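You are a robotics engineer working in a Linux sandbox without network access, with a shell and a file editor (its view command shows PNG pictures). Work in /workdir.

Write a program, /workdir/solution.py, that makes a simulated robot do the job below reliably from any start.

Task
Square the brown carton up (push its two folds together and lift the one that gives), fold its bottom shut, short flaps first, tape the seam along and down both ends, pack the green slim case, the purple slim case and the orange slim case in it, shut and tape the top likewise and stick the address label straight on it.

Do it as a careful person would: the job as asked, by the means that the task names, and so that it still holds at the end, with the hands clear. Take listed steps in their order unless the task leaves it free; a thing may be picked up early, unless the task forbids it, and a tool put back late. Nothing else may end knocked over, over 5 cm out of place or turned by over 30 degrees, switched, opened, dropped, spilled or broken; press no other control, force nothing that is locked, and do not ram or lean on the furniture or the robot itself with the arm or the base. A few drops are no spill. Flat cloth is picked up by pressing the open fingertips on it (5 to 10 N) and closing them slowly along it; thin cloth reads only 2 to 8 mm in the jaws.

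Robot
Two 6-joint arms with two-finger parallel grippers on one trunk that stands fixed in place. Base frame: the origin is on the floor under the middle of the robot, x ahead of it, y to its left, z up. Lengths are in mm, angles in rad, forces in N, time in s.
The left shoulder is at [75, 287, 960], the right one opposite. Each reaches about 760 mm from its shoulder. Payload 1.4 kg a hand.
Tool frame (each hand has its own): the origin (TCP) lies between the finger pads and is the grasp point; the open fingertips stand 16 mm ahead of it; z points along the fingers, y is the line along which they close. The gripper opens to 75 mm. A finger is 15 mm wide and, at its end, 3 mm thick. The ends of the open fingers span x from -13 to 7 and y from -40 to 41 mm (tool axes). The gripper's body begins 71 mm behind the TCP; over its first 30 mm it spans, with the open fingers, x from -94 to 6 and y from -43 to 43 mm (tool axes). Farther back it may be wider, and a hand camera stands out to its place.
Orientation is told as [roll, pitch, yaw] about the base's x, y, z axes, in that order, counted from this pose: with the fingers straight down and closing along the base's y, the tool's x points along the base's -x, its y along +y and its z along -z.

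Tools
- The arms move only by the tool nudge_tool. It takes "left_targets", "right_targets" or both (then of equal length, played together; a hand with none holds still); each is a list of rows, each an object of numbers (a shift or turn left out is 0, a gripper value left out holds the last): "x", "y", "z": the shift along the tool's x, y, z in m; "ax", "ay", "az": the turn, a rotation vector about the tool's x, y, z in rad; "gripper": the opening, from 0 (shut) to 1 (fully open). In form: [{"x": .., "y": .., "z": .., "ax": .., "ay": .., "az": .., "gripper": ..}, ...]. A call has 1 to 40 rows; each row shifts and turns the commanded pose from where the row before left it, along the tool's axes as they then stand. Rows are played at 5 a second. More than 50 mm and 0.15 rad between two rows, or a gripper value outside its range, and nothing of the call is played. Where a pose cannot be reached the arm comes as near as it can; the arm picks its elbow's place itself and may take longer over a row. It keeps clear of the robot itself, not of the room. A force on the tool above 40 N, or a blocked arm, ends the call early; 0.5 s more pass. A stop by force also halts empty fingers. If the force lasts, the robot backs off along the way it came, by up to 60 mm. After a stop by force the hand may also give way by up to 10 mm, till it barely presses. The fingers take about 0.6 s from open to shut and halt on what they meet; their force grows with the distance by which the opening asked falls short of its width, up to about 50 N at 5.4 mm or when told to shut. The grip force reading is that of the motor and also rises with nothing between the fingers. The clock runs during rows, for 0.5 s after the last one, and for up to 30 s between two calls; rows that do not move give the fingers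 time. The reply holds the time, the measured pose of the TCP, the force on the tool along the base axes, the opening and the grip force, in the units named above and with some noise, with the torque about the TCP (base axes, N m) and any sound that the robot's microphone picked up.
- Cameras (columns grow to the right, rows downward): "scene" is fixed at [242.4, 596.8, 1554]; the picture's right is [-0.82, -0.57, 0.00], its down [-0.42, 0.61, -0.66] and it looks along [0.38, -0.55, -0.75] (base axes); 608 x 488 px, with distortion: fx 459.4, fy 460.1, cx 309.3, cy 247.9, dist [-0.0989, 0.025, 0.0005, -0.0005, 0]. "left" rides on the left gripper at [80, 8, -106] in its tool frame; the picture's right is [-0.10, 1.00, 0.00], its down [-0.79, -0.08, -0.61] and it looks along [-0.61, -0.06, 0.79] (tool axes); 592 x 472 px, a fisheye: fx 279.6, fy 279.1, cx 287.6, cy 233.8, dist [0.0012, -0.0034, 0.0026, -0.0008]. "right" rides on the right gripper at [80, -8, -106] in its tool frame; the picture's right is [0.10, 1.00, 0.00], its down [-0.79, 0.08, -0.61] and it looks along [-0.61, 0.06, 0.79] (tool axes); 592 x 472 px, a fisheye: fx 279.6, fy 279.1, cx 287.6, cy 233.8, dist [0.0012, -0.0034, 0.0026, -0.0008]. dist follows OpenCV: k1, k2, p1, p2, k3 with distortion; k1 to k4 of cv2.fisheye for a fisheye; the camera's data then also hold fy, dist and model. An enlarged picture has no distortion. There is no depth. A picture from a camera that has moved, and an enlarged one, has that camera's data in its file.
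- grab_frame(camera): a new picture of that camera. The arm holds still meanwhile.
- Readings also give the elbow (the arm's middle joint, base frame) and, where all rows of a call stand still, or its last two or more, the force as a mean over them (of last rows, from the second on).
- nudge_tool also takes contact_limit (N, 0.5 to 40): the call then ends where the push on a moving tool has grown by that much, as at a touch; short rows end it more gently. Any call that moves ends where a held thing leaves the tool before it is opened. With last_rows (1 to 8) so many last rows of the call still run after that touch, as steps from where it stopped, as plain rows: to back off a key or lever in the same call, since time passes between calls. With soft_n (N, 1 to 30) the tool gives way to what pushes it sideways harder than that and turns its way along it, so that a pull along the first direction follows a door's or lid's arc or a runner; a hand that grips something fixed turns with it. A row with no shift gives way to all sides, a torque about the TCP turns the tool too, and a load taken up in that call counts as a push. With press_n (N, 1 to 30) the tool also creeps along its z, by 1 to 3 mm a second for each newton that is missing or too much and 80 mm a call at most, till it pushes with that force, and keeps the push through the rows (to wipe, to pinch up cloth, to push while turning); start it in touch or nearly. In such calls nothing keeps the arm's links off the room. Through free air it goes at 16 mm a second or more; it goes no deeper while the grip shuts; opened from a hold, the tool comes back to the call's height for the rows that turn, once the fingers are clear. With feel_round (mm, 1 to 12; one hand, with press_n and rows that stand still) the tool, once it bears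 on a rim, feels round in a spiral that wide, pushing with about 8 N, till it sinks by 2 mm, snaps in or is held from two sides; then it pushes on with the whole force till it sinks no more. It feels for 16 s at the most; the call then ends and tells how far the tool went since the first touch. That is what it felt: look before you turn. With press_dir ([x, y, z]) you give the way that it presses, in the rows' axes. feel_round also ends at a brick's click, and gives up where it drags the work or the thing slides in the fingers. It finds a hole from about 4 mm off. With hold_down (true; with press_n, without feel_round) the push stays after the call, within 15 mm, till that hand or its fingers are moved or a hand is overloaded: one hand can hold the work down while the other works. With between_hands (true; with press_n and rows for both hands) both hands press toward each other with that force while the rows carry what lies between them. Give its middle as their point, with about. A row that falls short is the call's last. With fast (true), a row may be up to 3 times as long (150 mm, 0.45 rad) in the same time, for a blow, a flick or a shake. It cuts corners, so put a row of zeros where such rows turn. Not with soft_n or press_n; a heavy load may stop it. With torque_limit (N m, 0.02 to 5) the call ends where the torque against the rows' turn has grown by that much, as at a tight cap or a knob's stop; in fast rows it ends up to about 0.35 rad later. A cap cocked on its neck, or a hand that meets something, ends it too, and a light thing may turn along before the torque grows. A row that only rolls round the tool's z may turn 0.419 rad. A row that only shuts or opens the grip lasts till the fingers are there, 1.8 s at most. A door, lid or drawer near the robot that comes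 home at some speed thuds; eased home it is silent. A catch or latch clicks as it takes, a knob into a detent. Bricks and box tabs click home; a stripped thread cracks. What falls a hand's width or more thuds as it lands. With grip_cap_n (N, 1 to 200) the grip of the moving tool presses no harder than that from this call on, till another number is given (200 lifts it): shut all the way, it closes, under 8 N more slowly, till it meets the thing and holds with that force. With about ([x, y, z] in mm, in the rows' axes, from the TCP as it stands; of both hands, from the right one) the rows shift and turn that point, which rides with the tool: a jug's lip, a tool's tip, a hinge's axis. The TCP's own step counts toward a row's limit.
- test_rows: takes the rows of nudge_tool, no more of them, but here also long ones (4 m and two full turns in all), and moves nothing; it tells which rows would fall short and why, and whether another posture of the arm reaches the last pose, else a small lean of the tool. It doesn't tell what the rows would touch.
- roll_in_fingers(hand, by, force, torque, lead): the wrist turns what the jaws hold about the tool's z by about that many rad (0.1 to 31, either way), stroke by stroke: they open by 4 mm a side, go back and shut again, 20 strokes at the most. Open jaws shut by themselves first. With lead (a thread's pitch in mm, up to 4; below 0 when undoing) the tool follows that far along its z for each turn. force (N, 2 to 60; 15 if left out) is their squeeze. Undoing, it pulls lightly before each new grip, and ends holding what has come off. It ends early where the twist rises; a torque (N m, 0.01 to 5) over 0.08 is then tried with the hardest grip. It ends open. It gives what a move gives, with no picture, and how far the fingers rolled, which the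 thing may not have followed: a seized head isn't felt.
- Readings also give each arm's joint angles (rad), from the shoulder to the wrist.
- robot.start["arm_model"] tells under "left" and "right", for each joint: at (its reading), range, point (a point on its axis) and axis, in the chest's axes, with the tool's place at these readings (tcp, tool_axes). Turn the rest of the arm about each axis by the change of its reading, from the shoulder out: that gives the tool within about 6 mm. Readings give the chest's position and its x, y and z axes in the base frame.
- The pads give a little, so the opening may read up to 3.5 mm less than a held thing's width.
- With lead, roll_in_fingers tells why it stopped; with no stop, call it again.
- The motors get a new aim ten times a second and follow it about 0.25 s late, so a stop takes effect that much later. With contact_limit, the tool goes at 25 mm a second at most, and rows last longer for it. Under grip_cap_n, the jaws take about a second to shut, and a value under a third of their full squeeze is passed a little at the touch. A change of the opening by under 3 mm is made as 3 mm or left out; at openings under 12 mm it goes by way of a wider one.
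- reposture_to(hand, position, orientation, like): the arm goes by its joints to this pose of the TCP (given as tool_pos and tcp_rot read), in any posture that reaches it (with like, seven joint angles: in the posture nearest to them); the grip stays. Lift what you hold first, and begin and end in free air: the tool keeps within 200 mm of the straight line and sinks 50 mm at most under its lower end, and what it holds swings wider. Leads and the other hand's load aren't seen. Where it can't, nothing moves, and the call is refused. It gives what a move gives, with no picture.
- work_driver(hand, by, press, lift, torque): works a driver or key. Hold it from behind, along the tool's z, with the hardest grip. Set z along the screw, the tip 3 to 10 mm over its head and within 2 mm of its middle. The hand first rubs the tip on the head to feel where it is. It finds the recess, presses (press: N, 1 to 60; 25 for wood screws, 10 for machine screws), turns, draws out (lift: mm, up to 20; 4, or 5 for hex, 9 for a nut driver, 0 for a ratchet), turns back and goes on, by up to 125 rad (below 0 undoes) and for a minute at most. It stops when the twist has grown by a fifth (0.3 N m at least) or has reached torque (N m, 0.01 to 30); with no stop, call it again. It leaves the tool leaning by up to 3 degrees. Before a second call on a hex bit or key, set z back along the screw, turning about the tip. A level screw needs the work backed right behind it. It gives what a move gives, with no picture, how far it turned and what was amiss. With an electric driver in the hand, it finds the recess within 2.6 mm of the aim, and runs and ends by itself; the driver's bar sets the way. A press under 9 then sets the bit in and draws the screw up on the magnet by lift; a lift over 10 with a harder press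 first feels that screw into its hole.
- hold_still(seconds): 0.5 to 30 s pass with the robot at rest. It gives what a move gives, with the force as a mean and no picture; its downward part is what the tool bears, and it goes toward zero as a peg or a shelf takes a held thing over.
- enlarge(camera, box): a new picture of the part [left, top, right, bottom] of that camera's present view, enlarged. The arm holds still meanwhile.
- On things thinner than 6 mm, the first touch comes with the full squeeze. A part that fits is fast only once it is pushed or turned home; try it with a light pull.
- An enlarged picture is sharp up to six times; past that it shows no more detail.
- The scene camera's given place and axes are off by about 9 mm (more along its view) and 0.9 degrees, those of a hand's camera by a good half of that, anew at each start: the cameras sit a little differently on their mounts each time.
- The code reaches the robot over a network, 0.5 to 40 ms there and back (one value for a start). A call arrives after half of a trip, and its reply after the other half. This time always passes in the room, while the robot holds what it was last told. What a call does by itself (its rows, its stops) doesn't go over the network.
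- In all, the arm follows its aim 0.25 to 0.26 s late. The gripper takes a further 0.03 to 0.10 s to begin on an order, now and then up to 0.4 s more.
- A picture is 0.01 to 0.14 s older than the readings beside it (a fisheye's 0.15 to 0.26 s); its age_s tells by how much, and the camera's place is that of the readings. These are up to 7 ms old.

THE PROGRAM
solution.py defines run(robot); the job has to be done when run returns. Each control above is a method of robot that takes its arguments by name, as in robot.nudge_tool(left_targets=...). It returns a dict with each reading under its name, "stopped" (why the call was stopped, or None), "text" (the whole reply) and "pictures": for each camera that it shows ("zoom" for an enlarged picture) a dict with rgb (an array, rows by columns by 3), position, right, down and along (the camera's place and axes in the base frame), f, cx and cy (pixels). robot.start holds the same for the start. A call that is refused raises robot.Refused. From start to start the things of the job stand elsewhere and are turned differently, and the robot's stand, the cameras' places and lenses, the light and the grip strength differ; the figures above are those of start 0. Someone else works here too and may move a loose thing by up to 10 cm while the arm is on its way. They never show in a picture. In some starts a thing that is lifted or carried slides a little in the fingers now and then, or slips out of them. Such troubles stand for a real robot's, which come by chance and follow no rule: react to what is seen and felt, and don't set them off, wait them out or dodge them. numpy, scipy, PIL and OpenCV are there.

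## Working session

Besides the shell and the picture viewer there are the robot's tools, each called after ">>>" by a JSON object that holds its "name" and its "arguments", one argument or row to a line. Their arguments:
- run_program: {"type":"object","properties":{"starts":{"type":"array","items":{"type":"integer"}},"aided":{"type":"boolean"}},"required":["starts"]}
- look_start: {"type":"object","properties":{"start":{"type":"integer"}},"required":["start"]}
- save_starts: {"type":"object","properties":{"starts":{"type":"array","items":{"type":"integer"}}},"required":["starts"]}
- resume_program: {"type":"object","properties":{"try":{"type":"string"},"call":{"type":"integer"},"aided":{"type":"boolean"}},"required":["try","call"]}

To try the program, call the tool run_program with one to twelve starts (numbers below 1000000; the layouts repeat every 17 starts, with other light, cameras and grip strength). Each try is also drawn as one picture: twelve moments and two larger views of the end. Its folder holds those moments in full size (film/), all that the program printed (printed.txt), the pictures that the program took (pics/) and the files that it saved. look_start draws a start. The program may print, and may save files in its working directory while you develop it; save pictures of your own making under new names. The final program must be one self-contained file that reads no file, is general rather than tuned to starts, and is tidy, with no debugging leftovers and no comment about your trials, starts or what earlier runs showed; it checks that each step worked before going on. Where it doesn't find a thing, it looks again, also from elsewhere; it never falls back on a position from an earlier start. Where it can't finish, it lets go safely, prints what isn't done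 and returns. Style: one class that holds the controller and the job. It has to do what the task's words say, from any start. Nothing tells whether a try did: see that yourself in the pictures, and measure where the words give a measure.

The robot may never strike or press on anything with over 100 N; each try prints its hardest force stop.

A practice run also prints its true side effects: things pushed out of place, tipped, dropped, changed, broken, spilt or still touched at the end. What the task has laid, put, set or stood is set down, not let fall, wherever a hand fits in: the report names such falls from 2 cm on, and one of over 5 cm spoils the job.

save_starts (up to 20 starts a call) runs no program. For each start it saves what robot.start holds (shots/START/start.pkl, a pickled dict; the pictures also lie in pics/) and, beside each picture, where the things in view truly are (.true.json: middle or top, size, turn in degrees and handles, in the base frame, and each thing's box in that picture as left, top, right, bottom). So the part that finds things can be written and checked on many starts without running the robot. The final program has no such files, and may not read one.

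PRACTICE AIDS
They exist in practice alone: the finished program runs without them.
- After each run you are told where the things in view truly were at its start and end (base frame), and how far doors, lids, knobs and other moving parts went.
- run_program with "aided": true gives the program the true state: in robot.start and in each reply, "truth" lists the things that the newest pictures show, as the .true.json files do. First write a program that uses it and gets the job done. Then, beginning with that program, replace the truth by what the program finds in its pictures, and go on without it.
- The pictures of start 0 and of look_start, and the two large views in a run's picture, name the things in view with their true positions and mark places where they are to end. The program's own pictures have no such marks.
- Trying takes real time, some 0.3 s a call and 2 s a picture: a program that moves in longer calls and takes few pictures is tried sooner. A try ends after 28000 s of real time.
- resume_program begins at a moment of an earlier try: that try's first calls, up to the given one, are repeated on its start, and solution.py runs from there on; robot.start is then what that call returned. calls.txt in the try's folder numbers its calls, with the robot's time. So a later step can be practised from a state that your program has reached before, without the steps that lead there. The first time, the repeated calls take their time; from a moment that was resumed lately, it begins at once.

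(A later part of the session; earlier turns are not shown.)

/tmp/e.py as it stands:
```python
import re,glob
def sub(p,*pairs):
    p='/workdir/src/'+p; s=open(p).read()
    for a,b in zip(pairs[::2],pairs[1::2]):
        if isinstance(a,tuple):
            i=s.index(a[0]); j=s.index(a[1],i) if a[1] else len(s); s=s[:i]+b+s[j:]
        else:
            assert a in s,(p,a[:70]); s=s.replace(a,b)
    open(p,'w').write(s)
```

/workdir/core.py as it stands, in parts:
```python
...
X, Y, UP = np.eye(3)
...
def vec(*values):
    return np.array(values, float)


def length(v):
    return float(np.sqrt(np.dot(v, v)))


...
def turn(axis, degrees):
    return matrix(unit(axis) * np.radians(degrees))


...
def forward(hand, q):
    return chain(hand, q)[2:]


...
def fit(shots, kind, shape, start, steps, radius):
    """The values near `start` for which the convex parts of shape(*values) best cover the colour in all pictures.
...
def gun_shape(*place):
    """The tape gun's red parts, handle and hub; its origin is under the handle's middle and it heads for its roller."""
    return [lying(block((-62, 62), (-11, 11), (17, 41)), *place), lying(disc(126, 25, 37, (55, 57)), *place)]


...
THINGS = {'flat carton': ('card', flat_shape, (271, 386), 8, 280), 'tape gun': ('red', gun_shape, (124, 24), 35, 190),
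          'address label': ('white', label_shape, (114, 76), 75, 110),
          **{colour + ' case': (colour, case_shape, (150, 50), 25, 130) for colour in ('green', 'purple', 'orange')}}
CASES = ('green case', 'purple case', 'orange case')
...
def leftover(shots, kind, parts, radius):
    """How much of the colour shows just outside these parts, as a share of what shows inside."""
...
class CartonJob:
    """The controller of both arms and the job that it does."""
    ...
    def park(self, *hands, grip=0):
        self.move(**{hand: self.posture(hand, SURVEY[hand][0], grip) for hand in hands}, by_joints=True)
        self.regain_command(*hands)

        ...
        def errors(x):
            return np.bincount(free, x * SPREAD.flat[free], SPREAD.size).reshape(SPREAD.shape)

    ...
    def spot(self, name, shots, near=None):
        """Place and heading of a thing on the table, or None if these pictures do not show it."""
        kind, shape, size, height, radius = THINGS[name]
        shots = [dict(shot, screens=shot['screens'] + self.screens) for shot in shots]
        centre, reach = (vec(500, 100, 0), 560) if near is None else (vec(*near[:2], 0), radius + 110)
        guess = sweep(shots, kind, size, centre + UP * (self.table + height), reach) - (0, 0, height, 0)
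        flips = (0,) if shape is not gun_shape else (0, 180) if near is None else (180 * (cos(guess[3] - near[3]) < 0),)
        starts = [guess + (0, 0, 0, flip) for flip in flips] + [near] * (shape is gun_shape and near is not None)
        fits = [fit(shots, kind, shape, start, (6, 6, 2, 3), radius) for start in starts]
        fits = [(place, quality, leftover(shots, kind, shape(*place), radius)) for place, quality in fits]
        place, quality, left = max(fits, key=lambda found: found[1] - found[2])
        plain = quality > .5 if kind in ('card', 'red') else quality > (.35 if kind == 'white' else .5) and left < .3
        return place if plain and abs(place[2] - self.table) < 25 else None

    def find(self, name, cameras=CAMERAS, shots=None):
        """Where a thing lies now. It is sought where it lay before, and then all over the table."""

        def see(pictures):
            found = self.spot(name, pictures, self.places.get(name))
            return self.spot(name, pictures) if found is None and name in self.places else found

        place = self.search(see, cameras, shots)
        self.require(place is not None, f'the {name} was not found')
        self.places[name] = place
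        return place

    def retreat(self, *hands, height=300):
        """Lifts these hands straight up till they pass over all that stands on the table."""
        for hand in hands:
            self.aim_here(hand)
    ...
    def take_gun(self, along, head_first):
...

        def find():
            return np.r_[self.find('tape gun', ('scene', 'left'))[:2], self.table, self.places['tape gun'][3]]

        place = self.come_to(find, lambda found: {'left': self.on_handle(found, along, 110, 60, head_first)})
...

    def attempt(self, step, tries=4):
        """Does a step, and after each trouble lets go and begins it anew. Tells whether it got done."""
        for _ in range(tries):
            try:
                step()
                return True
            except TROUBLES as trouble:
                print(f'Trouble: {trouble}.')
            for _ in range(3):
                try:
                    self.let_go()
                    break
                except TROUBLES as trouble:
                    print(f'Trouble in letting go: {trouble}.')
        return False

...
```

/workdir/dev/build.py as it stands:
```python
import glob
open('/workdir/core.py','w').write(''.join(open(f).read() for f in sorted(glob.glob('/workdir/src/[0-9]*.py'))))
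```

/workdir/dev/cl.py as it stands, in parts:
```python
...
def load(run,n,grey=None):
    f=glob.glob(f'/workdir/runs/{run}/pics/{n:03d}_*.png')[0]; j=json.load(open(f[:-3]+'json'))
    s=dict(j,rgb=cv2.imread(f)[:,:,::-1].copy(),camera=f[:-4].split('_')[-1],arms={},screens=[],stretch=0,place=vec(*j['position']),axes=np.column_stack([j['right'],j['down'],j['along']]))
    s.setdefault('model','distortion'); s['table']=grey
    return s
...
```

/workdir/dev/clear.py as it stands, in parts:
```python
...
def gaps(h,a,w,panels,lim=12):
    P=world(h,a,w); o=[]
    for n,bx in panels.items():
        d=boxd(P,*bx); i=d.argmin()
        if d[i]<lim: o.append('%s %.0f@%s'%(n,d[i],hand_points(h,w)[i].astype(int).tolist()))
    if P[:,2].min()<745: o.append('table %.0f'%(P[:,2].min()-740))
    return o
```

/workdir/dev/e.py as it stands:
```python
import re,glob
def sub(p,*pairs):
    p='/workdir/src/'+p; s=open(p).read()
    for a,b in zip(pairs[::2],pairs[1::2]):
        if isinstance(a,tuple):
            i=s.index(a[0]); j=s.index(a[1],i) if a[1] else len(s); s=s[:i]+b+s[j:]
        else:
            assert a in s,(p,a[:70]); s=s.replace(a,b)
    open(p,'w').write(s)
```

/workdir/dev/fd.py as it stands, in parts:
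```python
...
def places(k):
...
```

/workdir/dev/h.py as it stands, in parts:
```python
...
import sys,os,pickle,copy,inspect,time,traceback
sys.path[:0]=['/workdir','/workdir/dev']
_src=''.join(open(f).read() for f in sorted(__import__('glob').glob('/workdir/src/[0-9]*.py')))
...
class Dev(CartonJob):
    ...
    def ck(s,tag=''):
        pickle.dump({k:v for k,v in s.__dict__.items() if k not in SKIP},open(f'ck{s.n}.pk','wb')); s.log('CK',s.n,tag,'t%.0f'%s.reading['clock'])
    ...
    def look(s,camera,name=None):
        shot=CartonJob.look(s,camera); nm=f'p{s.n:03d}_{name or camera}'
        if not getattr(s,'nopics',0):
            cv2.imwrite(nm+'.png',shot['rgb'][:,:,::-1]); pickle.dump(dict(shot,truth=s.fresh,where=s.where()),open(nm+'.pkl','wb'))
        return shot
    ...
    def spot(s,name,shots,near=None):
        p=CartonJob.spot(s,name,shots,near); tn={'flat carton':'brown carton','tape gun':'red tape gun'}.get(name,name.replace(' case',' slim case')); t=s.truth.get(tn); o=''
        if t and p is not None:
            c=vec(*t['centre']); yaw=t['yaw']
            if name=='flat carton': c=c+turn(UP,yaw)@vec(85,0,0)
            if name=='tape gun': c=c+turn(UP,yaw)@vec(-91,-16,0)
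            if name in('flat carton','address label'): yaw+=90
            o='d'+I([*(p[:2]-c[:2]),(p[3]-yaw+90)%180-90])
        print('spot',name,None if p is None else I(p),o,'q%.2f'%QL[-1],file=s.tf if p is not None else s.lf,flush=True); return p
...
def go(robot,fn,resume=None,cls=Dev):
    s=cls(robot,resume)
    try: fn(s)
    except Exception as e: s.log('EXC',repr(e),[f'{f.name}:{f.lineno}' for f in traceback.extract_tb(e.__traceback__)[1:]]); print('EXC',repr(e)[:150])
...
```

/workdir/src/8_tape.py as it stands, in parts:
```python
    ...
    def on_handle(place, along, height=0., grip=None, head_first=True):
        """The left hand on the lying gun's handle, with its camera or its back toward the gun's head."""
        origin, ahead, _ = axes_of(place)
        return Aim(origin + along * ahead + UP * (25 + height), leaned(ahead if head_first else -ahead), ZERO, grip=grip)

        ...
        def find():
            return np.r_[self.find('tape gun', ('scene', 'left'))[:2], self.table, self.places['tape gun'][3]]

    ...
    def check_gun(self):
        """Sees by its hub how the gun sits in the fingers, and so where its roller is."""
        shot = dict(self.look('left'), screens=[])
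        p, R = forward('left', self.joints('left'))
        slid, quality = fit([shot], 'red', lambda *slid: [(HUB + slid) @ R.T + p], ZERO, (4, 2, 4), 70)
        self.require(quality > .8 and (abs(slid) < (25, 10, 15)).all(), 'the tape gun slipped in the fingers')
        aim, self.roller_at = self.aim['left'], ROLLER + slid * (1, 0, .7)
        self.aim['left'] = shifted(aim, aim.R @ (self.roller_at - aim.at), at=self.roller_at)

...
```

View /tmp/a.png

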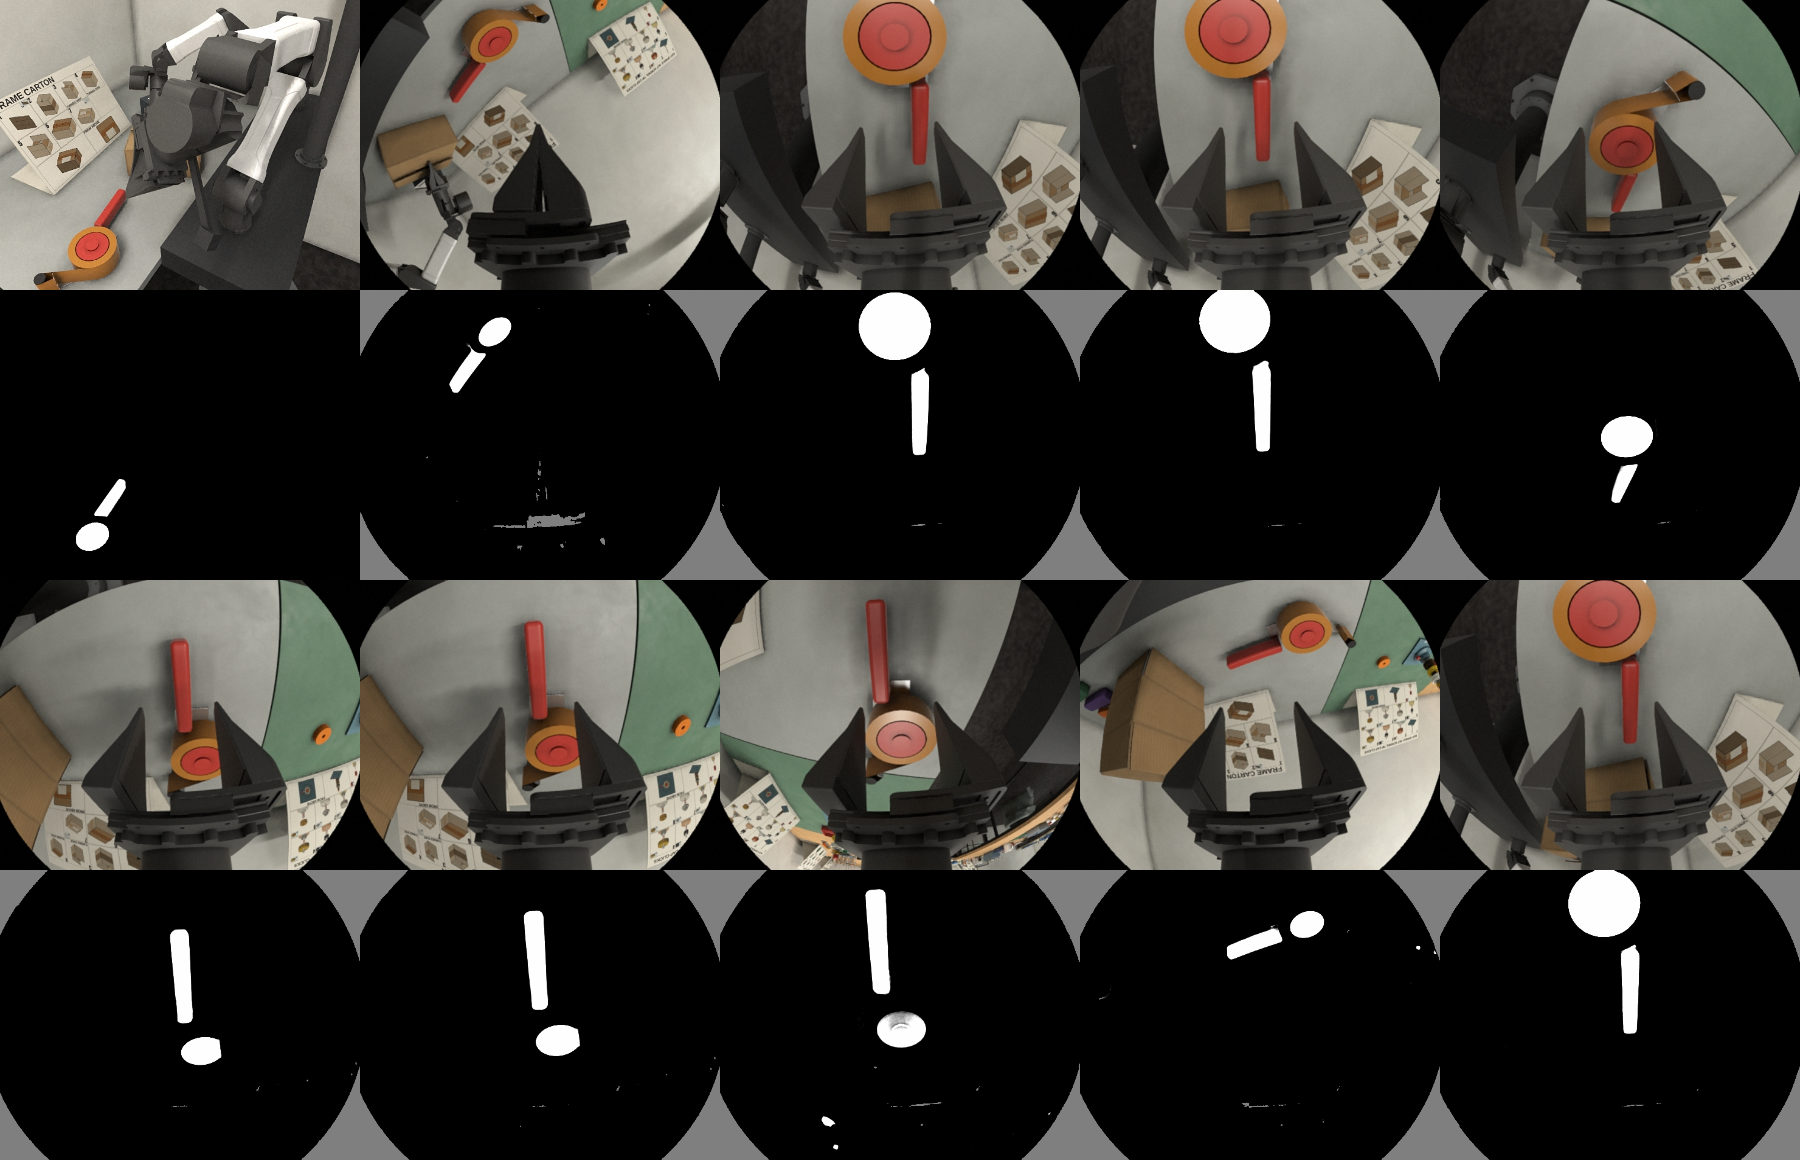

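```bash
cd /workdir/dev; python3 - <<'E'
from e import *
sub('8_tape.py',"shot = dict(self.look('left'), screens=[])","shot = dict(self.look('left'), screens=[], arms={})")
E
cd ..
cat > solution.py <<'E'
import sys; sys.path.insert(0,'/workdir/dev')
from h import *
def job(s):
    for f in s.calibrate,s.take_stock,s.set_up,s.turn_gun: s.attempt(f)
    s.ck('x')
    for k in range(3):
        for d in((0,0,0,0),(12,0,0,0),(-8,-15,0,5)):
            s.go('left',s.on_handle(s.places['tape gun']+d,46,110,60),by_joints=True,rest=2); s.find('tape gun',('scene','left'))
        s.park('left'); s.find('tape gun',('scene','left'))
def run(robot): go(robot,job)
E
```

```text
(no output)
```

>>> {"name": "run_program", "arguments": {
  "starts": [104],
  "aided": true
}}

```text
start 104: the program ran to its end; ended at 617 s after 342 calls; force stops 0; side effects: none; picture: runs/128_start104/film.png
truly, at the start (base frame, mm): brown carton middle [356.0, 221.0, 742.0], turned -66.0 degrees; green slim case middle [278.0, -229.0, 759.0], turned -87.0 degrees; brown carton inside top [316.0, 202.0, 828.0], turned -66.0 degrees; purple slim case middle [351.0, -175.0, 759.0], turned -90.0 degrees; orange slim case middle [428.0, -169.0, 759.0], turned 81.0 degrees; address label middle [542.0, -159.0, 815.0], turned -107.0 degrees; brown carton back bottom flap middle [340.0, 27.0, 752.0], turned to 0.0 degrees (shut 90.0, open 0.0); brown carton front bottom flap middle [271.0, 182.0, 742.0], turned to 0.0 degrees (shut 90.0, open 0.0); brown carton back wall middle [426.0, 66.0, 752.0], turned to 178.0 degrees (shut 90.0, open 0.0); brown carton left bottom flap middle [264.0, 206.0, 749.0], turned to 0.0 degrees (shut 90.0, open 0.0); brown carton left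 wall middle [346.0, 243.0, 749.0], turned to 2.0 degrees (shut 90.0, open 0.0); brown carton back top flap middle [512.0, 104.0, 752.0], turned to 0.0 degrees (shut 90.0, open 0.0); label feeder middle [566.0, -167.0, 777.0], turned -107.0 degrees; brown carton front top flap middle [442.0, 259.0, 742.0], turned to 0.0 degrees (shut 90.0, open 0.0); brown carton left top flap middle [428.0, 280.0, 749.0], turned to 0.0 degrees (shut 90.0, open 0.0); leaflet middle [690.0, 188.0, 873.0], turned -84.0 degrees
truly, at the end (base frame, mm): brown carton middle [439.0, 174.0, 876.0], turned -169.0 degrees; green slim case middle [278.0, -229.0, 759.0], turned -87.0 degrees; purple slim case middle [351.0, -175.0, 759.0], turned -90.0 degrees; orange slim case middle [428.0, -169.0, 759.0], turned 81.0 degrees; address label middle [542.0, -159.0, 815.0], turned -107.0 degrees; red tape gun middle [342.0, 429.0, 769.0], turned 104.0 degrees; brown carton back bottom flap middle [465.0, 1.0, 970.0], turned to -1.4 degrees (shut 90.0, open 0.0); brown carton right bottom flap middle [343.0, 66.0, 966.0], turned to 0.3 degrees (shut 90.0, open 0.0); brown carton back wall middle [465.0, 2.0, 876.0], turned to 93.0 degrees (shut 90.0, open 0.0); brown carton right wall middle [342.0, 66.0, 876.0], turned to 87.0 degrees (shut 90.0, open 0.0); brown carton front top flap middle [439.0, 174.0, 783.0], turned to -0.5 degrees (shut 90.0, open 0.0); brown carton front bottom flap middle [439.0, 174.0, 970.0], turned to 0.2 degrees (shut 90.0, open 0.0); label feeder middle [566.0, -167.0, 777.0], turned -107.0 degrees; brown carton back top flap middle [465.0, 3.0, 783.0], turned to 1.3 degrees (shut 90.0, open 0.0); brown carton right top flap middle [343.0, 67.0, 787.0], turned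 to 1.2 degrees (shut 90.0, open 0.0); new orange buff middle [495.0, 810.0, 748.0], turned -90.0 degrees
truly, parts that move: brown carton back bottom flap turns from 90 (shut) to 0 (open) degrees: 0 at the start, -2.1 to 0 on the way, -1.4 at the end; brown carton front bottom flap turns from 90 (shut) to 0 (open) degrees: 0 at the start, -0.5 to 0.5 on the way, 0.2 at the end; brown carton back wall turns from 90 (shut) to 0 (open) degrees: 178 at the start, 45 to 178 on the way, 93 at the end; brown carton left bottom flap turns from 90 (shut) to 0 (open) degrees: 0 at the start, -0.2 to 0.2 on the way, -0.2 at the end; brown carton left wall turns from 90 (shut) to 0 (open) degrees: 2 at the start, 2 to 135 on the way, 87 at the end; brown carton back top flap turns from 90 (shut) to 0 (open) degrees: 0 at the start, 0 to 2.7 on the way, 1.3 at the end; brown carton front top flap turns from 90 (shut) to 0 (open) degrees: 0 at the start, -0.9 to 0 on the way, -0.5 at the end; brown carton left top flap turns from 90 (shut) to 0 (open) degrees: 0 at the start, 0 to 0.1 on the way, 0.1 at the end
Trouble: the hand did not get down round the tape gun.
EXC RuntimeError('the tape gun was not found')
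```

```bash
cd /workdir; d=$(ls -d runs/128_start104); cut -c1-200 $d/log.txt; grep "^spot" $d/trace.txt
```

```text
CK 59 calibrate TRUE [391,143,747,24] B l0 r-0 f0 b0 sq2 T l0 r-0 f0 b t95
spot address label None  q0.36
spot green case None  q0.49
CK 152 set_up TRUE [452,88,876,9] B l-0 r0 f0 b-1 sq87 T l0 r1 f-0 b1 t286
spot tape gun None  q0.35
spot tape gun None  q0.38
spot tape gun None  q0.49
ERR #219 the hand did not get down round the tape gun ['slide_gun:1298', 'take_gun:1284', 'straddle:758'] TRUE [452,88,876,9] B l-0 r0 f0 b-1 sq87 T l0 r1 f-0 b1
CK 227 let_go TRUE [452,88,876,9] B l-0 r0 f0 b-1 sq87 T l0 r1 f-0 b1 t402
CK 253 x t438
spot tape gun None  q0.77
spot tape gun None  q0.49
spot tape gun None  q0.79
spot tape gun None  q0.46
spot tape gun None  q0.69
spot tape gun None  q0.69
spot tape gun None  q0.50
spot tape gun None  q0.50
spot tape gun None  q0.75
spot tape gun None  q0.44
spot tape gun None  q0.73
spot tape gun None  q0.44
spot tape gun None  q0.50
spot tape gun None  q0.50
spot tape gun None  q0.76
spot tape gun None  q0.46
spot tape gun None  q0.49
spot tape gun None  q0.49
spot tape gun None  q0.81
spot tape gun None  q-0.68
spot tape gun None  q0.48
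spot tape gun None  q-0.33
spot tape gun None  q0.47
spot tape gun None  q0.13
spot tape gun None  q-0.18
EXC RuntimeError('the tape gun was not found') ['job:8', 'find:900', 'require:554']
spot flat carton [403,130,734,22] d[12,-13,-2] q0.87
spot tape gun [370,475,738,-6] d[25,-11,-3] q-0.18
spot address label [541,-178,735,-21] d[-1,-19,-4] q0.82
spot green case [269,-239,744,-88] d[-9,-10,-2] q0.87
spot purple case [350,-190,730,-91] d[-2,-15,-1] q0.83
spot orange case [430,-186,728,82] d[2,-17,1] q0.70
spot flat carton [400,130,734,21] d[10,-13,-3] q0.87
spot flat carton [401,130,732,21] d[11,-14,-3] q0.87
spot flat carton [401,127,738,21] d[10,-16,-3] q0.97
spot flat carton [440,175,733,-3] d[13,-13,-2] q0.89
spot flat carton [440,174,732,-3] d[13,-14,-2] q0.89
spot flat carton [437,170,736,-4] d[9,-18,-4] q0.95
spot tape gun [370,475,738,-6] d[25,-11,-3] q0.63
spot tape gun [344,474,747,-4] d[-2,-12,-2] q0.56
spot tape gun [350,475,752,-4] d[5,-11,-1] q0.58
spot tape gun [381,360,740,102] d[15,-11,-1] q0.53
spot tape gun [359,365,757,104] d[-7,-6,1] q0.54
spot tape gun [371,361,752,104] d[5,-10,1] q0.50
spot tape gun [428,361,741,115] d[8,-15,-2] q0.52
spot tape gun [415,366,750,117] d[-4,-10,0] q0.53
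spot tape gun [439,371,729,125] d[19,-5,8] q0.51
spot tape gun [439,365,723,122] d[19,-11,5] q0.57
spot tape gun [392,333,740,102] d[12,-12,-2] q0.54
spot tape gun [381,332,751,102] d[1,-13,-2] q0.51
spot tape gun [380,332,752,102] d[1,-12,-2] q0.52
spot tape gun [399,332,728,110] d[19,-13,6] q0.54
spot tape gun [384,337,745,106] d[4,-8,2] q0.50
spot tape gun [378,334,755,105] d[-1,-11,1] q0.50
spot tape gun [399,333,727,102] d[20,-12,-2] q0.61
spot tape gun [399,333,728,111] d[20,-12,7] q0.61
spot tape gun [382,335,747,106] d[3,-10,2] q0.53
spot tape gun [396,332,734,110] d[16,-12,6] q0.60
spot tape gun [324,472,745,116] d[-56,128,12] q0.50
```

```bash
cd /workdir; cat > /tmp/t8.py <<'E'
import sys,glob,pickle; sys.path.insert(0,'/workdir')
from core import *
np.set_printoptions(precision=1,suppress=True,linewidth=200)
for d in ['128_start104']+['122_start%d'%k for k in(68,69,70,71,72,73,75,77,78,80,81,84)]:
    ck=pickle.load(open(sorted(glob.glob(f'/workdir/runs/{d}/ck*.pk'),key=lambda f:int(f.split('ck')[-1][:-3]))[1],'rb'))
    print(d,'table %.0f'%ck['table'],'scene err',ck['errors']['scene'][6:9],np.degrees(ck['errors']['scene'][9:12]),'%.3f'%ck['errors']['scene'][12],'L',np.degrees(ck['errors']['left'][:6]))
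    out=[];k=0
    for f in sorted(glob.glob(f'/workdir/runs/{d}/p*_scene.pkl')):
        s=pickle.load(open(f,'rb'))
        if 'find:' not in s['where']: continue
        n=int(f.split('/p')[-1].split('_')[0])
        try: l=pickle.load(open(f'/workdir/runs/{d}/p{n+1:03d}_left.pkl','rb'))
        except FileNotFoundError: continue
        t=l['truth'].get('red tape gun')
        if not t or l['place'][2]>1030 or l['place'][1]<250 or 'centre' not in t: continue
        c=vec(*t['centre'])+turn(UP,t['yaw'])@vec(-91,-16,0); T=np.r_[c[:2],740,t['yaw']]
        o=[]
        for sh,st in(([s],(6,6,0,3)),([l],(6,6,0,3)),([l],(6,6,2,3)),([s,l],(6,6,2,3))):
            v,q=fit(sh,'red',gun_shape,T,st,190); o.append(f'{(v-T).round().astype(int).tolist()} q{q:.2f} l{leftover(sh,"red",gun_shape(*v),190):.2f}'.replace(', ',','))
        print('   ',n,'S',o[0],'L',o[1],'Lz',o[2],'both',o[3]); k+=1
        if k>(5 if d[:3]=='128' else 1): break
E
python3 /tmp/t8.py; sed -n 96,140p src/1_vision.py; grep -n "def take_stock" -A32 src/5_find.py src/6_open.py
```

```text
def matches(a, b):
    """Index pairs of the landmarks that two pictures share."""
    alike = a['looks'] @ b['looks'].T
    j = alike.argmax(1)
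    second, first = np.partition(alike, -2, 1)[:, -2:].T
    i = np.flatnonzero((alike.argmax(0)[j] == np.arange(len(j))) & (1 - first < .6 * (1 - second)))
    A, B = a['rays'][i], b['rays'][j[i]]
    skew = np.cross(A @ a['axes'].T, B @ b['axes'].T) @ unit(a['place'] - b['place'] + 1e-6)
    keep = (A[:, 2] > .3) & (B[:, 2] > .3) & (abs(skew) < .15)
    if keep.sum() < 15:
        return []
    i, A, B = i[keep], A[keep], B[keep]
    agree = cv2.findEssentialMat(A[:, :2] / A[:, 2:], B[:, :2] / B[:, 2:], np.eye(3), cv2.RANSAC, .999, .004)[1]
    return [] if agree is None or agree.sum() < 14 else [(k, j[k]) for k in i[agree.ravel() > 0]]


def sightings(shots):
    """Picture number, landmark number and ray for each sighting of a landmark seen at least three times."""
    leader, groups = {}, {}

    def root(key):
        while leader.setdefault(key, key) != key:
            key = leader[key]
        return key

    shots = [dict(shot, **dict(zip(('rays', 'looks'), features(shot)))) for shot in shots]
    for a in range(len(shots)):
        for b in range(a):
            for i, j in matches(shots[a], shots[b]):
                leader[root((a, i))] = root((b, j))
    for key in list(leader):
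        groups.setdefault(root(key), []).append(key)
    tracks = [[key for key in group if sum(key[0] == other[0] for other in group) == 1] for group in groups.values()]
    tracks = [t for t in tracks if len(t) >= 3 and np.ptp([shots[a]['place'] for a, _ in t], axis=0).max() > 60]
    if len(tracks) < 40:
        raise RuntimeError('too few landmarks to calibrate the cameras')
    seen = [(a, n, shots[a]['rays'][i]) for n, track in enumerate(tracks) for a, i in track]
    return [np.array(column) for column in zip(*seen)]


def ray_misses(origins, directions, landmark, weights):
    """Each ray's angular miss of the point nearest to all rays of its landmark."""
    across = (np.eye(3) - directions[:, :, None] * directions[:, None]) * weights[:, None, None]
    terms = np.concatenate([across, across @ origins[:, :, None]], 2)
src/6_open.py:4:    def take_stock(self):
src/6_open.py-5-        """Finds all things, and chooses where between them the carton is worked on."""
src/6_open.py-6-        shots = self.looks()
src/6_open.py-7-        for name in THINGS:
src/6_open.py-8-            self.find(name, shots=shots)
src/6_open.py-9-        self.table = self.places['flat carton'][2]
src/6_open.py-10-        self.gun_home = self.places['tape gun']
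src/6_open.py-11-        outlines = {name: np.vstack(THINGS[name][1](*self.places[name])) for name in THINGS}
src/6_open.py-12-        right = np.vstack([outlines[name] for name in CASES]
src/6_open.py-13-                          + [lying(block((-57, 86), (-60, 60), (0,)), *self.places['address label'])])
src/6_open.py-14-        x = np.clip(min(points[:, 0].min() for points in outlines.values()) + 100, 385, 440)
src/6_open.py-15-        y = np.clip((right[:, 1] + 157 - .7 * abs(right[:, 0] - x + 32)).max(), 65, 110)
src/6_open.py-16-        self.work = vec(x, y, 23 + .09 * (x - 385))
src/6_open.py-17-        self.room = right[right[:, 0] < 570, 1].max(initial=-130), outlines['tape gun'][:, 1].min() - 10
src/6_open.py-18-        self.require(self.room[0] < 40, 'the table has no free room to work on the carton')
src/6_open.py-19-        self.packing = vec(max(x - 25, 385), np.clip(self.room[0] + 112, 15, 50), 0)
src/6_open.py-20-
src/6_open.py-21-    @staticmethod
src/6_open.py-22-    def tilted(hand, across, tilt, pitch):
src/6_open.py-23-        """Fingers down and closing along `across`, the wrist leaned to the hand's own side and back."""
src/6_open.py-24-        ahead = cross(across, UP)
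src/6_open.py-25-        return turn(across, -pitch) @ leaned(-ahead, across * SIDE[hand] * tilt)
src/6_open.py-26-
src/6_open.py-27-    def drag_flat(self):
src/6_open.py-28-        """Slides the flat carton by two fingertips to where there is room at both of its folds."""
src/6_open.py-29-        right, left = self.room
src/6_open.py-30-        goal = vec(max(self.work[0], 440), min(right + 275, (right + left) / 2 + 10), self.table, 0)
src/6_open.py-31-
src/6_open.py-32-        def tips(place, height=0., force=ZERO):
src/6_open.py-33-            middle, ahead, across = axes_of(place)
src/6_open.py-34-            middle[2] = self.table + 10 + height
src/6_open.py-35-            return {hand: self.roomiest(hand, [Aim(middle + across * offset - ahead * 35, self.tilted(hand, across, 20, pitch),
src/6_open.py-36-                                                   force=force, grip=0) for pitch in range(18, -20, -3)])Traceback (most recent call last):
  File "/tmp/t8.py", line 5, in <module>
    ck=pickle.load(open(sorted(glob.glob(f'/workdir/runs/{d}/ck*.pk'),key=lambda f:int(f.split('ck')[-1][:-3]))[1],'rb'))
ModuleNotFoundError: No module named 'core_used'
```

```bash
cd /workdir; sed -i "2a import core; sys.modules['core_used']=core" /tmp/t8.py; python3 /tmp/t8.py
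```

```text
128_start104 table 740 scene err [  0.3 -12.5  -0.9] [ 0.2 -0.2 -1.3] -0.005 L [ 3.7 -0.9 -0.2 -4.3  1.6 -3.5]
    159 S [3,-18,0,0] q0.93 l0.00 L [29,-12,0,-3] q0.90 l0.01 Lz [29,-12,0,-3] q0.91 l0.01 both [-6,-10,15,-1] q0.57 l0.05
    176 S [1,-11,0,1] q0.56 l0.00 L [24,-8,0,-3] q0.85 l0.01 Lz [24,-4,-4,-3] q0.89 l0.00 both [25,0,-10,-1] q0.41 l0.22
    234 S [2,-10,0,3] q0.61 l0.00 L [24,-12,0,-2] q0.86 l0.01 Lz [20,5,-20,-2] q0.97 l0.00 both [20,-4,-10,6] q0.49 l0.13
    237 S [-1,-12,0,1] q0.74 l0.00 L [24,-14,0,-2] q0.91 l0.01 Lz [21,-6,-9,-2] q0.98 l0.00 both [19,-6,-14,5] q0.55 l0.19
    255 S [0,-14,0,1] q0.84 l0.00 L [21,-10,0,-3] q0.93 l0.00 Lz [21,-11,-2,-3] q0.95 l0.00 both [21,-17,-28,-1] q0.77 l0.17
    264 S [0,-14,0,1] q0.86 l0.00 L [20,-10,0,-3] q0.93 l0.00 Lz [20,-11,-2,-3] q0.95 l0.00 both [21,-18,-30,-1] q0.80 l0.15
122_start68 table 737 scene err [ -3.   -3.4 -10.7] [ 0.9  0.8 -0.7] -0.005 L [ 0.6 -0.1  0.3  0.6  0.2 -1.7]
    149 S [-14,-2,0,2] q0.87 l0.00 L [-5,-4,0,0] q0.89 l0.01 Lz [-6,-4,-1,0] q0.90 l0.01 both [-11,-5,-3,0] q0.84 l0.03
    294 S [-10,4,0,3] q0.99 l0.00 L [-6,-2,0,0] q0.86 l0.00 Lz [-6,-3,-7,0] q0.97 l0.00 both [-6,-3,-7,0] q0.91 l0.02
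122_start69 table 741 scene err [-1.4 -1.6 -0.9] [-0.6  0.4 -0. ] -0.001 L [-0.5 -0.4  0.5  2.4  1.1 -1.5]
    141 S [-11,8,0,2] q0.86 l0.00 L [-18,6,0,2] q0.90 l0.02 Lz [-18,6,-1,2] q0.91 l0.03 both [-14,8,-1,2] q0.89 l0.01
    287 S [-12,8,0,2] q0.77 l0.00 L [-14,8,0,1] q0.94 l0.00 Lz [-15,7,-4,1] q0.97 l0.01 both [-15,8,3,0] q0.84 l0.00
122_start70 table 740 scene err [ 5.4 -5.4  7.5] [-0.3 -0.8 -1.1] -0.001 L [ 3.  -0.7 -0.4 -4.1  1.5 -4.4]
    142 S [17,-14,0,-1] q0.95 l0.00 L [28,-10,0,-2] q0.94 l0.01 Lz [29,-10,-2,-2] q0.95 l0.01 both [28,-10,-2,-2] q0.87 l0.02
    288 S [18,-6,0,3] q0.82 l0.00 L [19,-6,0,-3] q0.95 l0.00 Lz [18,-6,0,-3] q0.95 l0.00 both [19,-7,-7,-1] q0.80 l0.02
122_start71 table 741 scene err [-2.8  2.7 -5. ] [0.4 0.7 0.2] -0.001 L [ 0.4 -0.2 -0.2  2.  -0.4 -1.4]
    147 S [-8,-3,0,0] q0.94 l0.00 L [-8,-1,0,0] q0.93 l0.01 Lz [-2,0,-6,0] q0.97 l0.01 both [-6,-1,-2,0] q0.90 l0.01
    298 S [-7,4,0,3] q0.41 l0.00 L [-7,1,0,0] q0.97 l0.00 Lz [-7,1,0,0] q0.97 l0.00 both [-8,2,0,0] q0.96 l0.00
122_start72 table 741 scene err [ 3.3 -2.2  0.4] [-0.3 -0.3  0.3] -0.002 L [ 0.8 -0.4 -0.5  1.1  2.5  2.2]
    143 S [0,-2,0,1] q0.93 l0.01 L [-1,0,0,0] q0.93 l0.01 Lz [2,0,-3,1] q0.95 l0.01 both [-1,-1,0,1] q0.93 l0.01
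    305 S [-2,1,0,0] q0.75 l0.00 L [-4,3,0,0] q0.95 l0.00 Lz [-4,3,-1,0] q0.96 l0.00 both [-4,3,2,0] q0.83 l0.00
122_start73 table 739 scene err [-4.4  2.8 -5.4] [0.9 1.2 0.2] -0.002 L [-0.4 -0.   0.   3.6  0.  -0.7]
    1018 S [-16,7,0,2] q0.86 l0.00 L [-18,6,0,1] q0.91 l0.01 Lz [-19,10,-3,1] q0.93 l0.01 both [-18,7,-1,2] q0.89 l0.01
    144 S [-18,2,0,1] q0.94 l0.00 L [-10,5,0,2] q0.87 l0.01 Lz [-6,6,-12,1] q0.98 l0.00 both [-16,3,0,1] q0.92 l0.01
122_start75 table 735 scene err [-2.2 -6.9 -2.5] [-0.7  0.7 -0.4] -0.004 L [ 0.2  0.   0.7  1.1 -0.3  2.2]
    145 S [-12,1,0,1] q0.91 l0.00 L [-14,-5,0,1] q0.88 l0.01 Lz [-12,-5,-3,1] q0.90 l0.01 both [-8,-4,-9,1] q0.94 l0.01
    291 S [-13,4,0,2] q0.77 l0.00 L [-10,-3,0,-1] q0.87 l0.00 Lz [-10,-3,-5,0] q0.94 l0.00 both [-9,-3,-10,1] q0.88 l0.00
122_start77 table 736 scene err [-4.9 -9.5 -7.7] [-0.8  0.9 -0.6] -0.005 L [ 0.7 -0.1  0.5  0.8 -0.9 -2.5]
    147 S [-14,-6,0,0] q0.94 l0.00 L [-13,-7,0,0] q0.88 l0.01 Lz [11,-1,-29,-1] q1.00 l0.00 both [-10,-7,-6,0] q0.94 l0.01
    302 S [-14,0,0,0] q0.78 l0.00 L [-7,-2,0,-1] q0.88 l0.00 Lz [-7,-2,-7,-1] q0.97 l0.00 both [-8,-3,-10,-1] q0.87 l0.01
122_start78 table 741 scene err [ 1.1 -2.6 -3.9] [ 0.4  0.2 -0.3] -0.003 L [ 1.3 -0.5 -0.5  0.  -1.1 -3. ]
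    145 S [4,-10,0,0] q0.95 l0.00 L [7,-12,0,-1] q0.92 l0.01 Lz [8,-12,-2,-1] q0.94 l0.01 both [6,-12,-3,0] q0.94 l0.01
    292 S [1,-2,0,1] q0.87 l0.00 L [4,-4,0,-1] q0.96 l0.00 Lz [4,-5,-3,-1] q0.98 l0.01 both [3,-5,-4,-1] q0.89 l0.01
122_start80 table 735 scene err [-5.6  8.  -4. ] [-0.4  0.9  1.1] 0.002 L [-1.9  0.8  0.5  5.6  0.8  0.4]
    158 S [-23,18,0,2] q0.90 l0.00 L [-34,12,0,4] q0.86 l0.01 Lz [-20,18,-23,3] q0.99 l0.00 both [-21,17,-10,2] q0.83 l0.01
    344 S [-20,22,0,2] q0.88 l0.00 L [-29,14,0,2] q0.83 l0.00 Lz [-29,13,-10,3] q0.95 l0.00 both [-27,21,9,0] q0.68 l0.01
122_start81 table 736 scene err [-4.   5.5 -5.4] [0.6 0.8 0.3] 0.001 L [-0.2  0.1 -0.1  0.4  2.6 -0.2]
    147 S [-10,12,0,2] q0.86 l0.01 L [-16,6,0,2] q0.88 l0.03 Lz [-16,7,0,2] q0.88 l0.03 both [-4,10,-7,2] q0.92 l0.01
    295 S [-4,14,0,2] q0.82 l0.00 L [-4,11,0,1] q0.91 l0.00 Lz [-4,10,-3,2] q0.95 l0.00 both [-3,10,-3,2] q0.89 l0.00
122_start84 table 737 scene err [-5.8 15.  -9.7] [0.4 1.3 0.9] 0.003 L [-2.6  0.2 -0.1  3.3 -1.3 -0.5]
    145 S [-6,14,0,3] q0.91 l0.00 L [-22,10,0,3] q0.89 l0.01 Lz [-12,12,-13,3] q0.97 l0.00 both [-9,12,-3,3] q0.82 l0.02
    309 S [-6,20,0,2] q0.85 l0.00 L [-17,16,0,2] q0.91 l0.00 Lz [-18,15,-8,3] q0.98 l0.01 both [-15,18,4,1] q0.61 l0.04
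```

```bash
cd /workdir/dev; python3 - <<'E'
from e import *
sub('5_find.py',"""        fits = [fit(shots, kind, shape, start, (6, 6, 2, 3), radius) for start in starts]
""","""        fits = [fit(shots, kind, shape, np.r_[start[:2], self.table, start[3]], (6, 6, 2 * (len(shots) > 1), 3), radius)
                for start in starts]
""","""        plain = quality > .5 if kind in ('card', 'red') else quality > (.35 if kind == 'white' else .5) and left < .3
""","""        least, most = (.7, .12) if len(shots) == 1 else {'card': (.5, np.inf), 'white': (.35, .3)}.get(kind, (.5, .3))
        plain = quality > least and left < most
""",'''        """Where a thing lies now. It is sought where it lay before, and then all over the table."""

        def see(pictures):
            found = self.spot(name, pictures, self.places.get(name))
            return self.spot(name, pictures) if found is None and name in self.places else found
''','''        """Where a thing lies now. It is sought where it lay before, and then all over the table.

        For what is to be gripped, the camera of a hand close by counts first, since it shares that hand's errors.
        """

        def see(pictures):
            near = self.places.get(name)
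            alone = [[shot] for shot in pictures if name in ('tape gun', *CASES)]
            close = [shots for shots in alone if near is not None and length(shots[0]['place'] - near[:3]) < 310]
            trials = [(shots, near) for shots in (*close, pictures)] + [(pictures, None)] * (near is not None)
            for trial in trials + [(shots, near) for shots in alone]:
                if (found := self.spot(name, *trial)) is not None:
                    return found
''')
sub('8_tape.py',"""
        def find():
            return np.r_[""","""
        def find():
            return np.r_[""")
E
cd ..; python3 dev/build.py; cat > /tmp/t9.py <<'E'
import sys,glob,pickle; sys.path.insert(0,'/workdir')
import core; sys.modules['core_used']=core
from core import *
from multiprocessing import Pool
def one(d):
    ck=pickle.load(open(sorted(glob.glob(f'/workdir/runs/{d}/ck*.pk'),key=lambda f:int(f.split('ck')[-1][:-3]))[1],'rb'))
    J=CartonJob.__new__(CartonJob); J.table=ck['table']; J.screens=[]
    S={int(f.split('/p')[-1].split('_')[0]):f for f in glob.glob(f'/workdir/runs/{d}/p*_*.pkl')}; out=[d]
    for n in sorted(S):
        if 'scene' in S[n]: continue
        s=pickle.load(open(S[n],'rb'))
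        if 'find:' not in s['where']: continue
        for name in('tape gun',) if s['camera']=='left' else CASES:
            t=s['truth'].get({'tape gun':'red tape gun'}.get(name,name.replace(' case',' slim case')))
            if not t or 'centre' not in t: continue
            c=vec(*t['centre'])+(name=='tape gun')*turn(UP,t['yaw'])@vec(-91,-16,0); T=np.r_[c[:2],740,t['yaw']]
            if length(s['place']-T[:3])>310 or s['arms'][s['camera']][1]<50 and name=='tape gun': continue
            if name!='tape gun' and length(forward('right',s['arms']['right'][0])[0][:2]-c[:2])>50: continue
            grp=[pickle.load(open(S[k],'rb')) for k in((n-1,n) if name=='tape gun' else(n-1,n,n+1)) if k in S]
            o=[]
            for sh in([s],grp):
                v=J.spot(name,sh,T+(10,-8,0,3))
                if v is None: o.append('None'); continue
                e=np.r_[(v-T)[:2]@turn(UP,T[3])[:2,:2],(v[3]-T[3]+90)%180-90]
                _,q=fit(sh,THINGS[name][0],THINGS[name][1],v,(0,0,0,0),THINGS[name][4]); l=leftover(sh,THINGS[name][0],THINGS[name][1](*v),THINGS[name][4])
                o.append(f'{e.round().astype(int).tolist()}q{q:.2f}l{l:.2f}'.replace(' ',''))
            out.append(f'{n}{name[0]} d{length(s["place"]-T[:3]):.0f} '+'|'.join(o))
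    return '  '.join(out)
with Pool(4) as P:
    for o in P.imap(one,['128_start104']+['122_start%d'%k for k in(68,69,70,71,72,73,75,77,78,80,81,84)]): print(o,flush=True)
E
python3 /tmp/t9.py
```

```text
128_start104  160t d249 [29,-11,-3]q0.92l0.01|[5,-10,-2]q0.63l0.08  177t d245 [-13,-22,-3]q0.84l0.00|None  235t d247 [-22,-15,-3]q0.84l0.01|None  238t d247 [-22,-15,-2]q0.90l0.01|[-15,-13,5]q0.56l0.19  256t d260 [-15,-18,-3]q0.92l0.00|None  265t d271 [-15,-17,-3]q0.91l0.00|None  274t d269 [-15,-17,-2]q0.88l0.00|None  290t d267 [-16,-17,-3]q0.89l0.00|None  299t d274 [-16,-17,-3]q0.91l0.00|None  302t d240 [-16,-17,-3]q0.90l0.00|None  318t d267 [-16,-18,-3]q0.91l0.00|None  330t d252 [-16,-18,-3]q0.93l0.00|None
122_start68  150t d254 [-4,-3,0]q0.91l0.01|[-10,-3,0]q0.85l0.03  295t d268 [-2,6,0]q0.92l0.00|[-2,6,0]q0.90l0.02  469g d263 [-9,-9,0]q0.96l0.00|None  503p d265 [-3,-12,0]q0.94l0.00|None  553o d258 [-4,10,-2]q0.91l0.00|None  574o d266 [-3,11,0]q0.89l0.00|None  730t d270 [0,5,0]q0.91l0.00|[0,5,1]q0.91l0.02  878t d249 [3,7,0]q0.88l0.01|[5,7,2]q0.84l0.01
122_start69  142t d252 [-11,11,1]q0.91l0.01|[-9,11,1]q0.89l0.00  288t d275 [10,13,1]q0.93l0.00|[11,12,1]q0.84l0.00  449g d264 [-5,-3,1]q0.93l0.00|[-5,-3,1]q0.76l0.00  486p d264 [-7,-2,1]q0.93l0.00|[-7,-3,2]q0.55l0.00  530o d258 [-8,-1,0]q0.91l0.00|None  551o d264 [-8,-2,2]q0.91l0.00|None  708t d277 [11,12,1]q0.91l0.00|[11,11,2]q0.83l0.00  943t d248 [13,10,2]q0.89l0.00|[10,10,2]q0.82l0.01
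122_start70  143t d239 [30,-9,-2]q0.94l0.01|[28,-9,-3]q0.87l0.02  289t d260 [-10,-17,-3]q0.95l0.00|[-12,-17,-1]q0.80l0.02  358t d259 [-10,-15,-3]q0.94l0.00|[-14,-14,-1]q0.79l0.01  511g d265 [7,-7,-3]q0.96l0.00|[6,-9,0]q0.81l0.04  547p d269 [11,-7,-3]q0.96l0.00|None  588o d255 [-15,3,-3]q0.91l0.00|None  608o d268 [-12,4,-3]q0.92l0.00|None  773t d258 [-9,-18,-3]q0.95l0.00|[-11,-17,-2]q0.80l0.03  922t d242 [-10,-22,-2]q0.91l0.01|[-8,-22,-1]q0.78l0.06
122_start71  148t d253 [-9,0,0]q0.93l0.01|[-8,0,0]q0.89l0.01  299t d272 [3,7,0]q0.96l0.00|[2,7,0]q0.96l0.01  449g d272 [0,-13,1]q0.86l0.00|None  484p d272 [0,-13,1]q0.86l0.00|None  525o d268 [1,12,-1]q0.83l0.00|None  547o d275 [1,11,-1]q0.82l0.00|None  711t d269 [2,6,0]q0.96l0.00|[1,6,0]q0.97l0.01  857t d251 [3,6,0]q0.93l0.00|[7,6,0]q0.97l0.00
122_start72  144t d248 [-3,0,1]q0.92l0.01|[-1,0,1]q0.93l0.01  306t d270 [4,4,0]q0.93l0.00|[4,3,0]q0.84l0.00  452g d252 [-2,-4,0]q0.97l0.00|None  474g d264 [-2,-3,0]q0.95l0.00|[-2,-3,1]q0.85l0.00  508p d254 [-1,-3,0]q0.96l0.00|None  528p d266 [-2,-1,0]q0.95l0.00|None  572o d259 [-1,-3,0]q0.93l0.00|None  592o d266 [-2,-3,0]q0.92l0.00|None  745t d271 [3,3,0]q0.94l0.00|[3,2,0]q0.84l0.00  891t d246 [4,3,0]q0.92l0.01|[3,3,0]q0.84l0.01
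122_start73  145t d251 [-13,8,2]q0.91l0.01|[-15,8,1]q0.91l0.01  289t d272 [7,15,1]q0.96l0.00|[7,15,2]q0.93l0.00  430t d270 [8,16,1]q0.96l0.00|[8,16,2]q0.93l0.00  582g d252 [-6,-14,0]q0.98l0.00|None  602g d263 [-6,-14,0]q0.96l0.00|[-5,-14,2]q0.70l0.00  642p d264 [-7,-14,1]q0.95l0.00|None  694o d257 [-7,-15,0]q0.94l0.00|None  715o d262 [-7,-14,1]q0.93l0.00|None  876t d270 [6,16,1]q0.96l0.00|[7,15,1]q0.93l0.00  1019t d243 [9,17,1]q0.91l0.01|[10,17,1]q0.89l0.01
122_start75  146t d246 [-10,-3,1]q0.92l0.01|[-8,-3,1]q0.93l0.01  292t d267 [-2,10,0]q0.94l0.00|[-2,9,1]q0.88l0.00  438g d259 [-2,-15,-1]q0.92l0.00|[-2,-14,-1]q0.83l0.00  474p d259 [-2,-14,0]q0.92l0.00|None  523o d258 [0,-15,0]q0.85l0.00|None  679t d269 [-1,11,0]q0.95l0.00|[-1,10,1]q0.88l0.00  837t d247 [0,11,0]q0.91l0.00|[0,11,0]q0.85l0.00
122_start77  148t d249 [-11,-4,0]q0.90l0.01|[-11,-4,0]q0.93l0.01  303t d269 [-1,7,-1]q0.94l0.00|[-1,7,0]q0.88l0.01  452g d261 [0,-21,-1]q0.93l0.00|None  490p d262 [-4,-20,-1]q0.93l0.00|None  531o d260 [0,-8,-1]q0.95l0.00|None  693t d268 [-1,5,-1]q0.95l0.00|[-1,6,0]q0.85l0.01  841t d246 [-2,10,0]q0.92l0.01|[1,10,0]q0.93l0.01
122_start78  146t d254 [2,-13,-1]q0.92l0.01|[4,-13,0]q0.94l0.01  293t d259 [-5,-3,-1]q0.94l0.00|[-7,-2,0]q0.93l0.01  444g d274 [-8,11,-1]q0.94l0.00|None  477p d276 [10,-11,-2]q0.94l0.00|None  518p d274 [7,-11,-2]q0.95l0.00|None  565o d269 [12,-11,-2]q0.92l0.00|None  585o d276 [11,-10,-1]q0.90l0.00|None  748t d261 [-4,-2,-1]q0.95l0.00|[-5,-2,0]q0.89l0.01  912t d254 [-9,-1,-2]q0.92l0.01|[-5,-1,0]q0.89l0.01
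122_start80  159t d248 [-25,23,3]q0.89l0.01|[-16,23,2]q0.85l0.01  345t d272 [17,27,2]q0.89l0.00|[25,23,1]q0.67l0.01  516g d257 [16,9,2]q0.95l0.00|[13,11,5]q0.51l0.01  555p d259 [-14,-14,2]q0.94l0.00|None  598o d244 [0,23,2]q0.90l0.00|None  619o d262 [-1,20,2]q0.91l0.00|None  796t d275 [16,26,3]q0.89l0.00|[25,22,2]q0.68l0.01  947t d238 [23,29,2]q0.87l0.00|[24,28,-1]q0.54l0.00
122_start81  148t d275 [-1,11,1]q0.91l0.00|[0,10,1]q0.92l0.01  296t d277 [11,2,2]q0.96l0.00|[11,1,2]q0.89l0.00  470g d259 [9,-5,1]q0.94l0.00|[9,-5,3]q0.55l0.00  505p d261 [-11,5,1]q0.94l0.00|None  554o d263 [-13,4,0]q0.88l0.00|None  659o d261 [-12,3,1]q0.87l0.00|None  739o d264 [-14,4,1]q0.88l0.00|None  819o d260 [-12,3,1]q0.87l0.00|None  884t d269 [14,2,2]q0.96l0.01|[12,2,1]q0.90l0.00
122_start84  146t d244 [-18,13,3]q0.91l0.01|[-5,14,3]q0.84l0.02  310t d270 [18,15,2]q0.93l0.00|[18,13,2]q0.61l0.07  492g d255 [-13,11,3]q0.95l0.00|None  526p d254 [-16,11,3]q0.94l0.00|None  568o d245 [-18,12,2]q0.92l0.00|None  588o d255 [-18,12,2]q0.91l0.00|None  743t d268 [16,13,3]q0.93l0.00|[17,12,3]q0.63l0.06  890t d239 [15,15,3]q0.91l0.01|[17,14,0]q0.65l0.05
```

```bash
cd /workdir; sed -i 's/def attempt(self, step, tries=4)/def attempt(self, step, tries=6)/' src/92_job.py; python3 dev/build.py; cp core.py solution.py; cp core.py dev/clean129.py; python3 -c "import solution"; awk 'length>135' solution.py | wc -l
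```

```text
1
```

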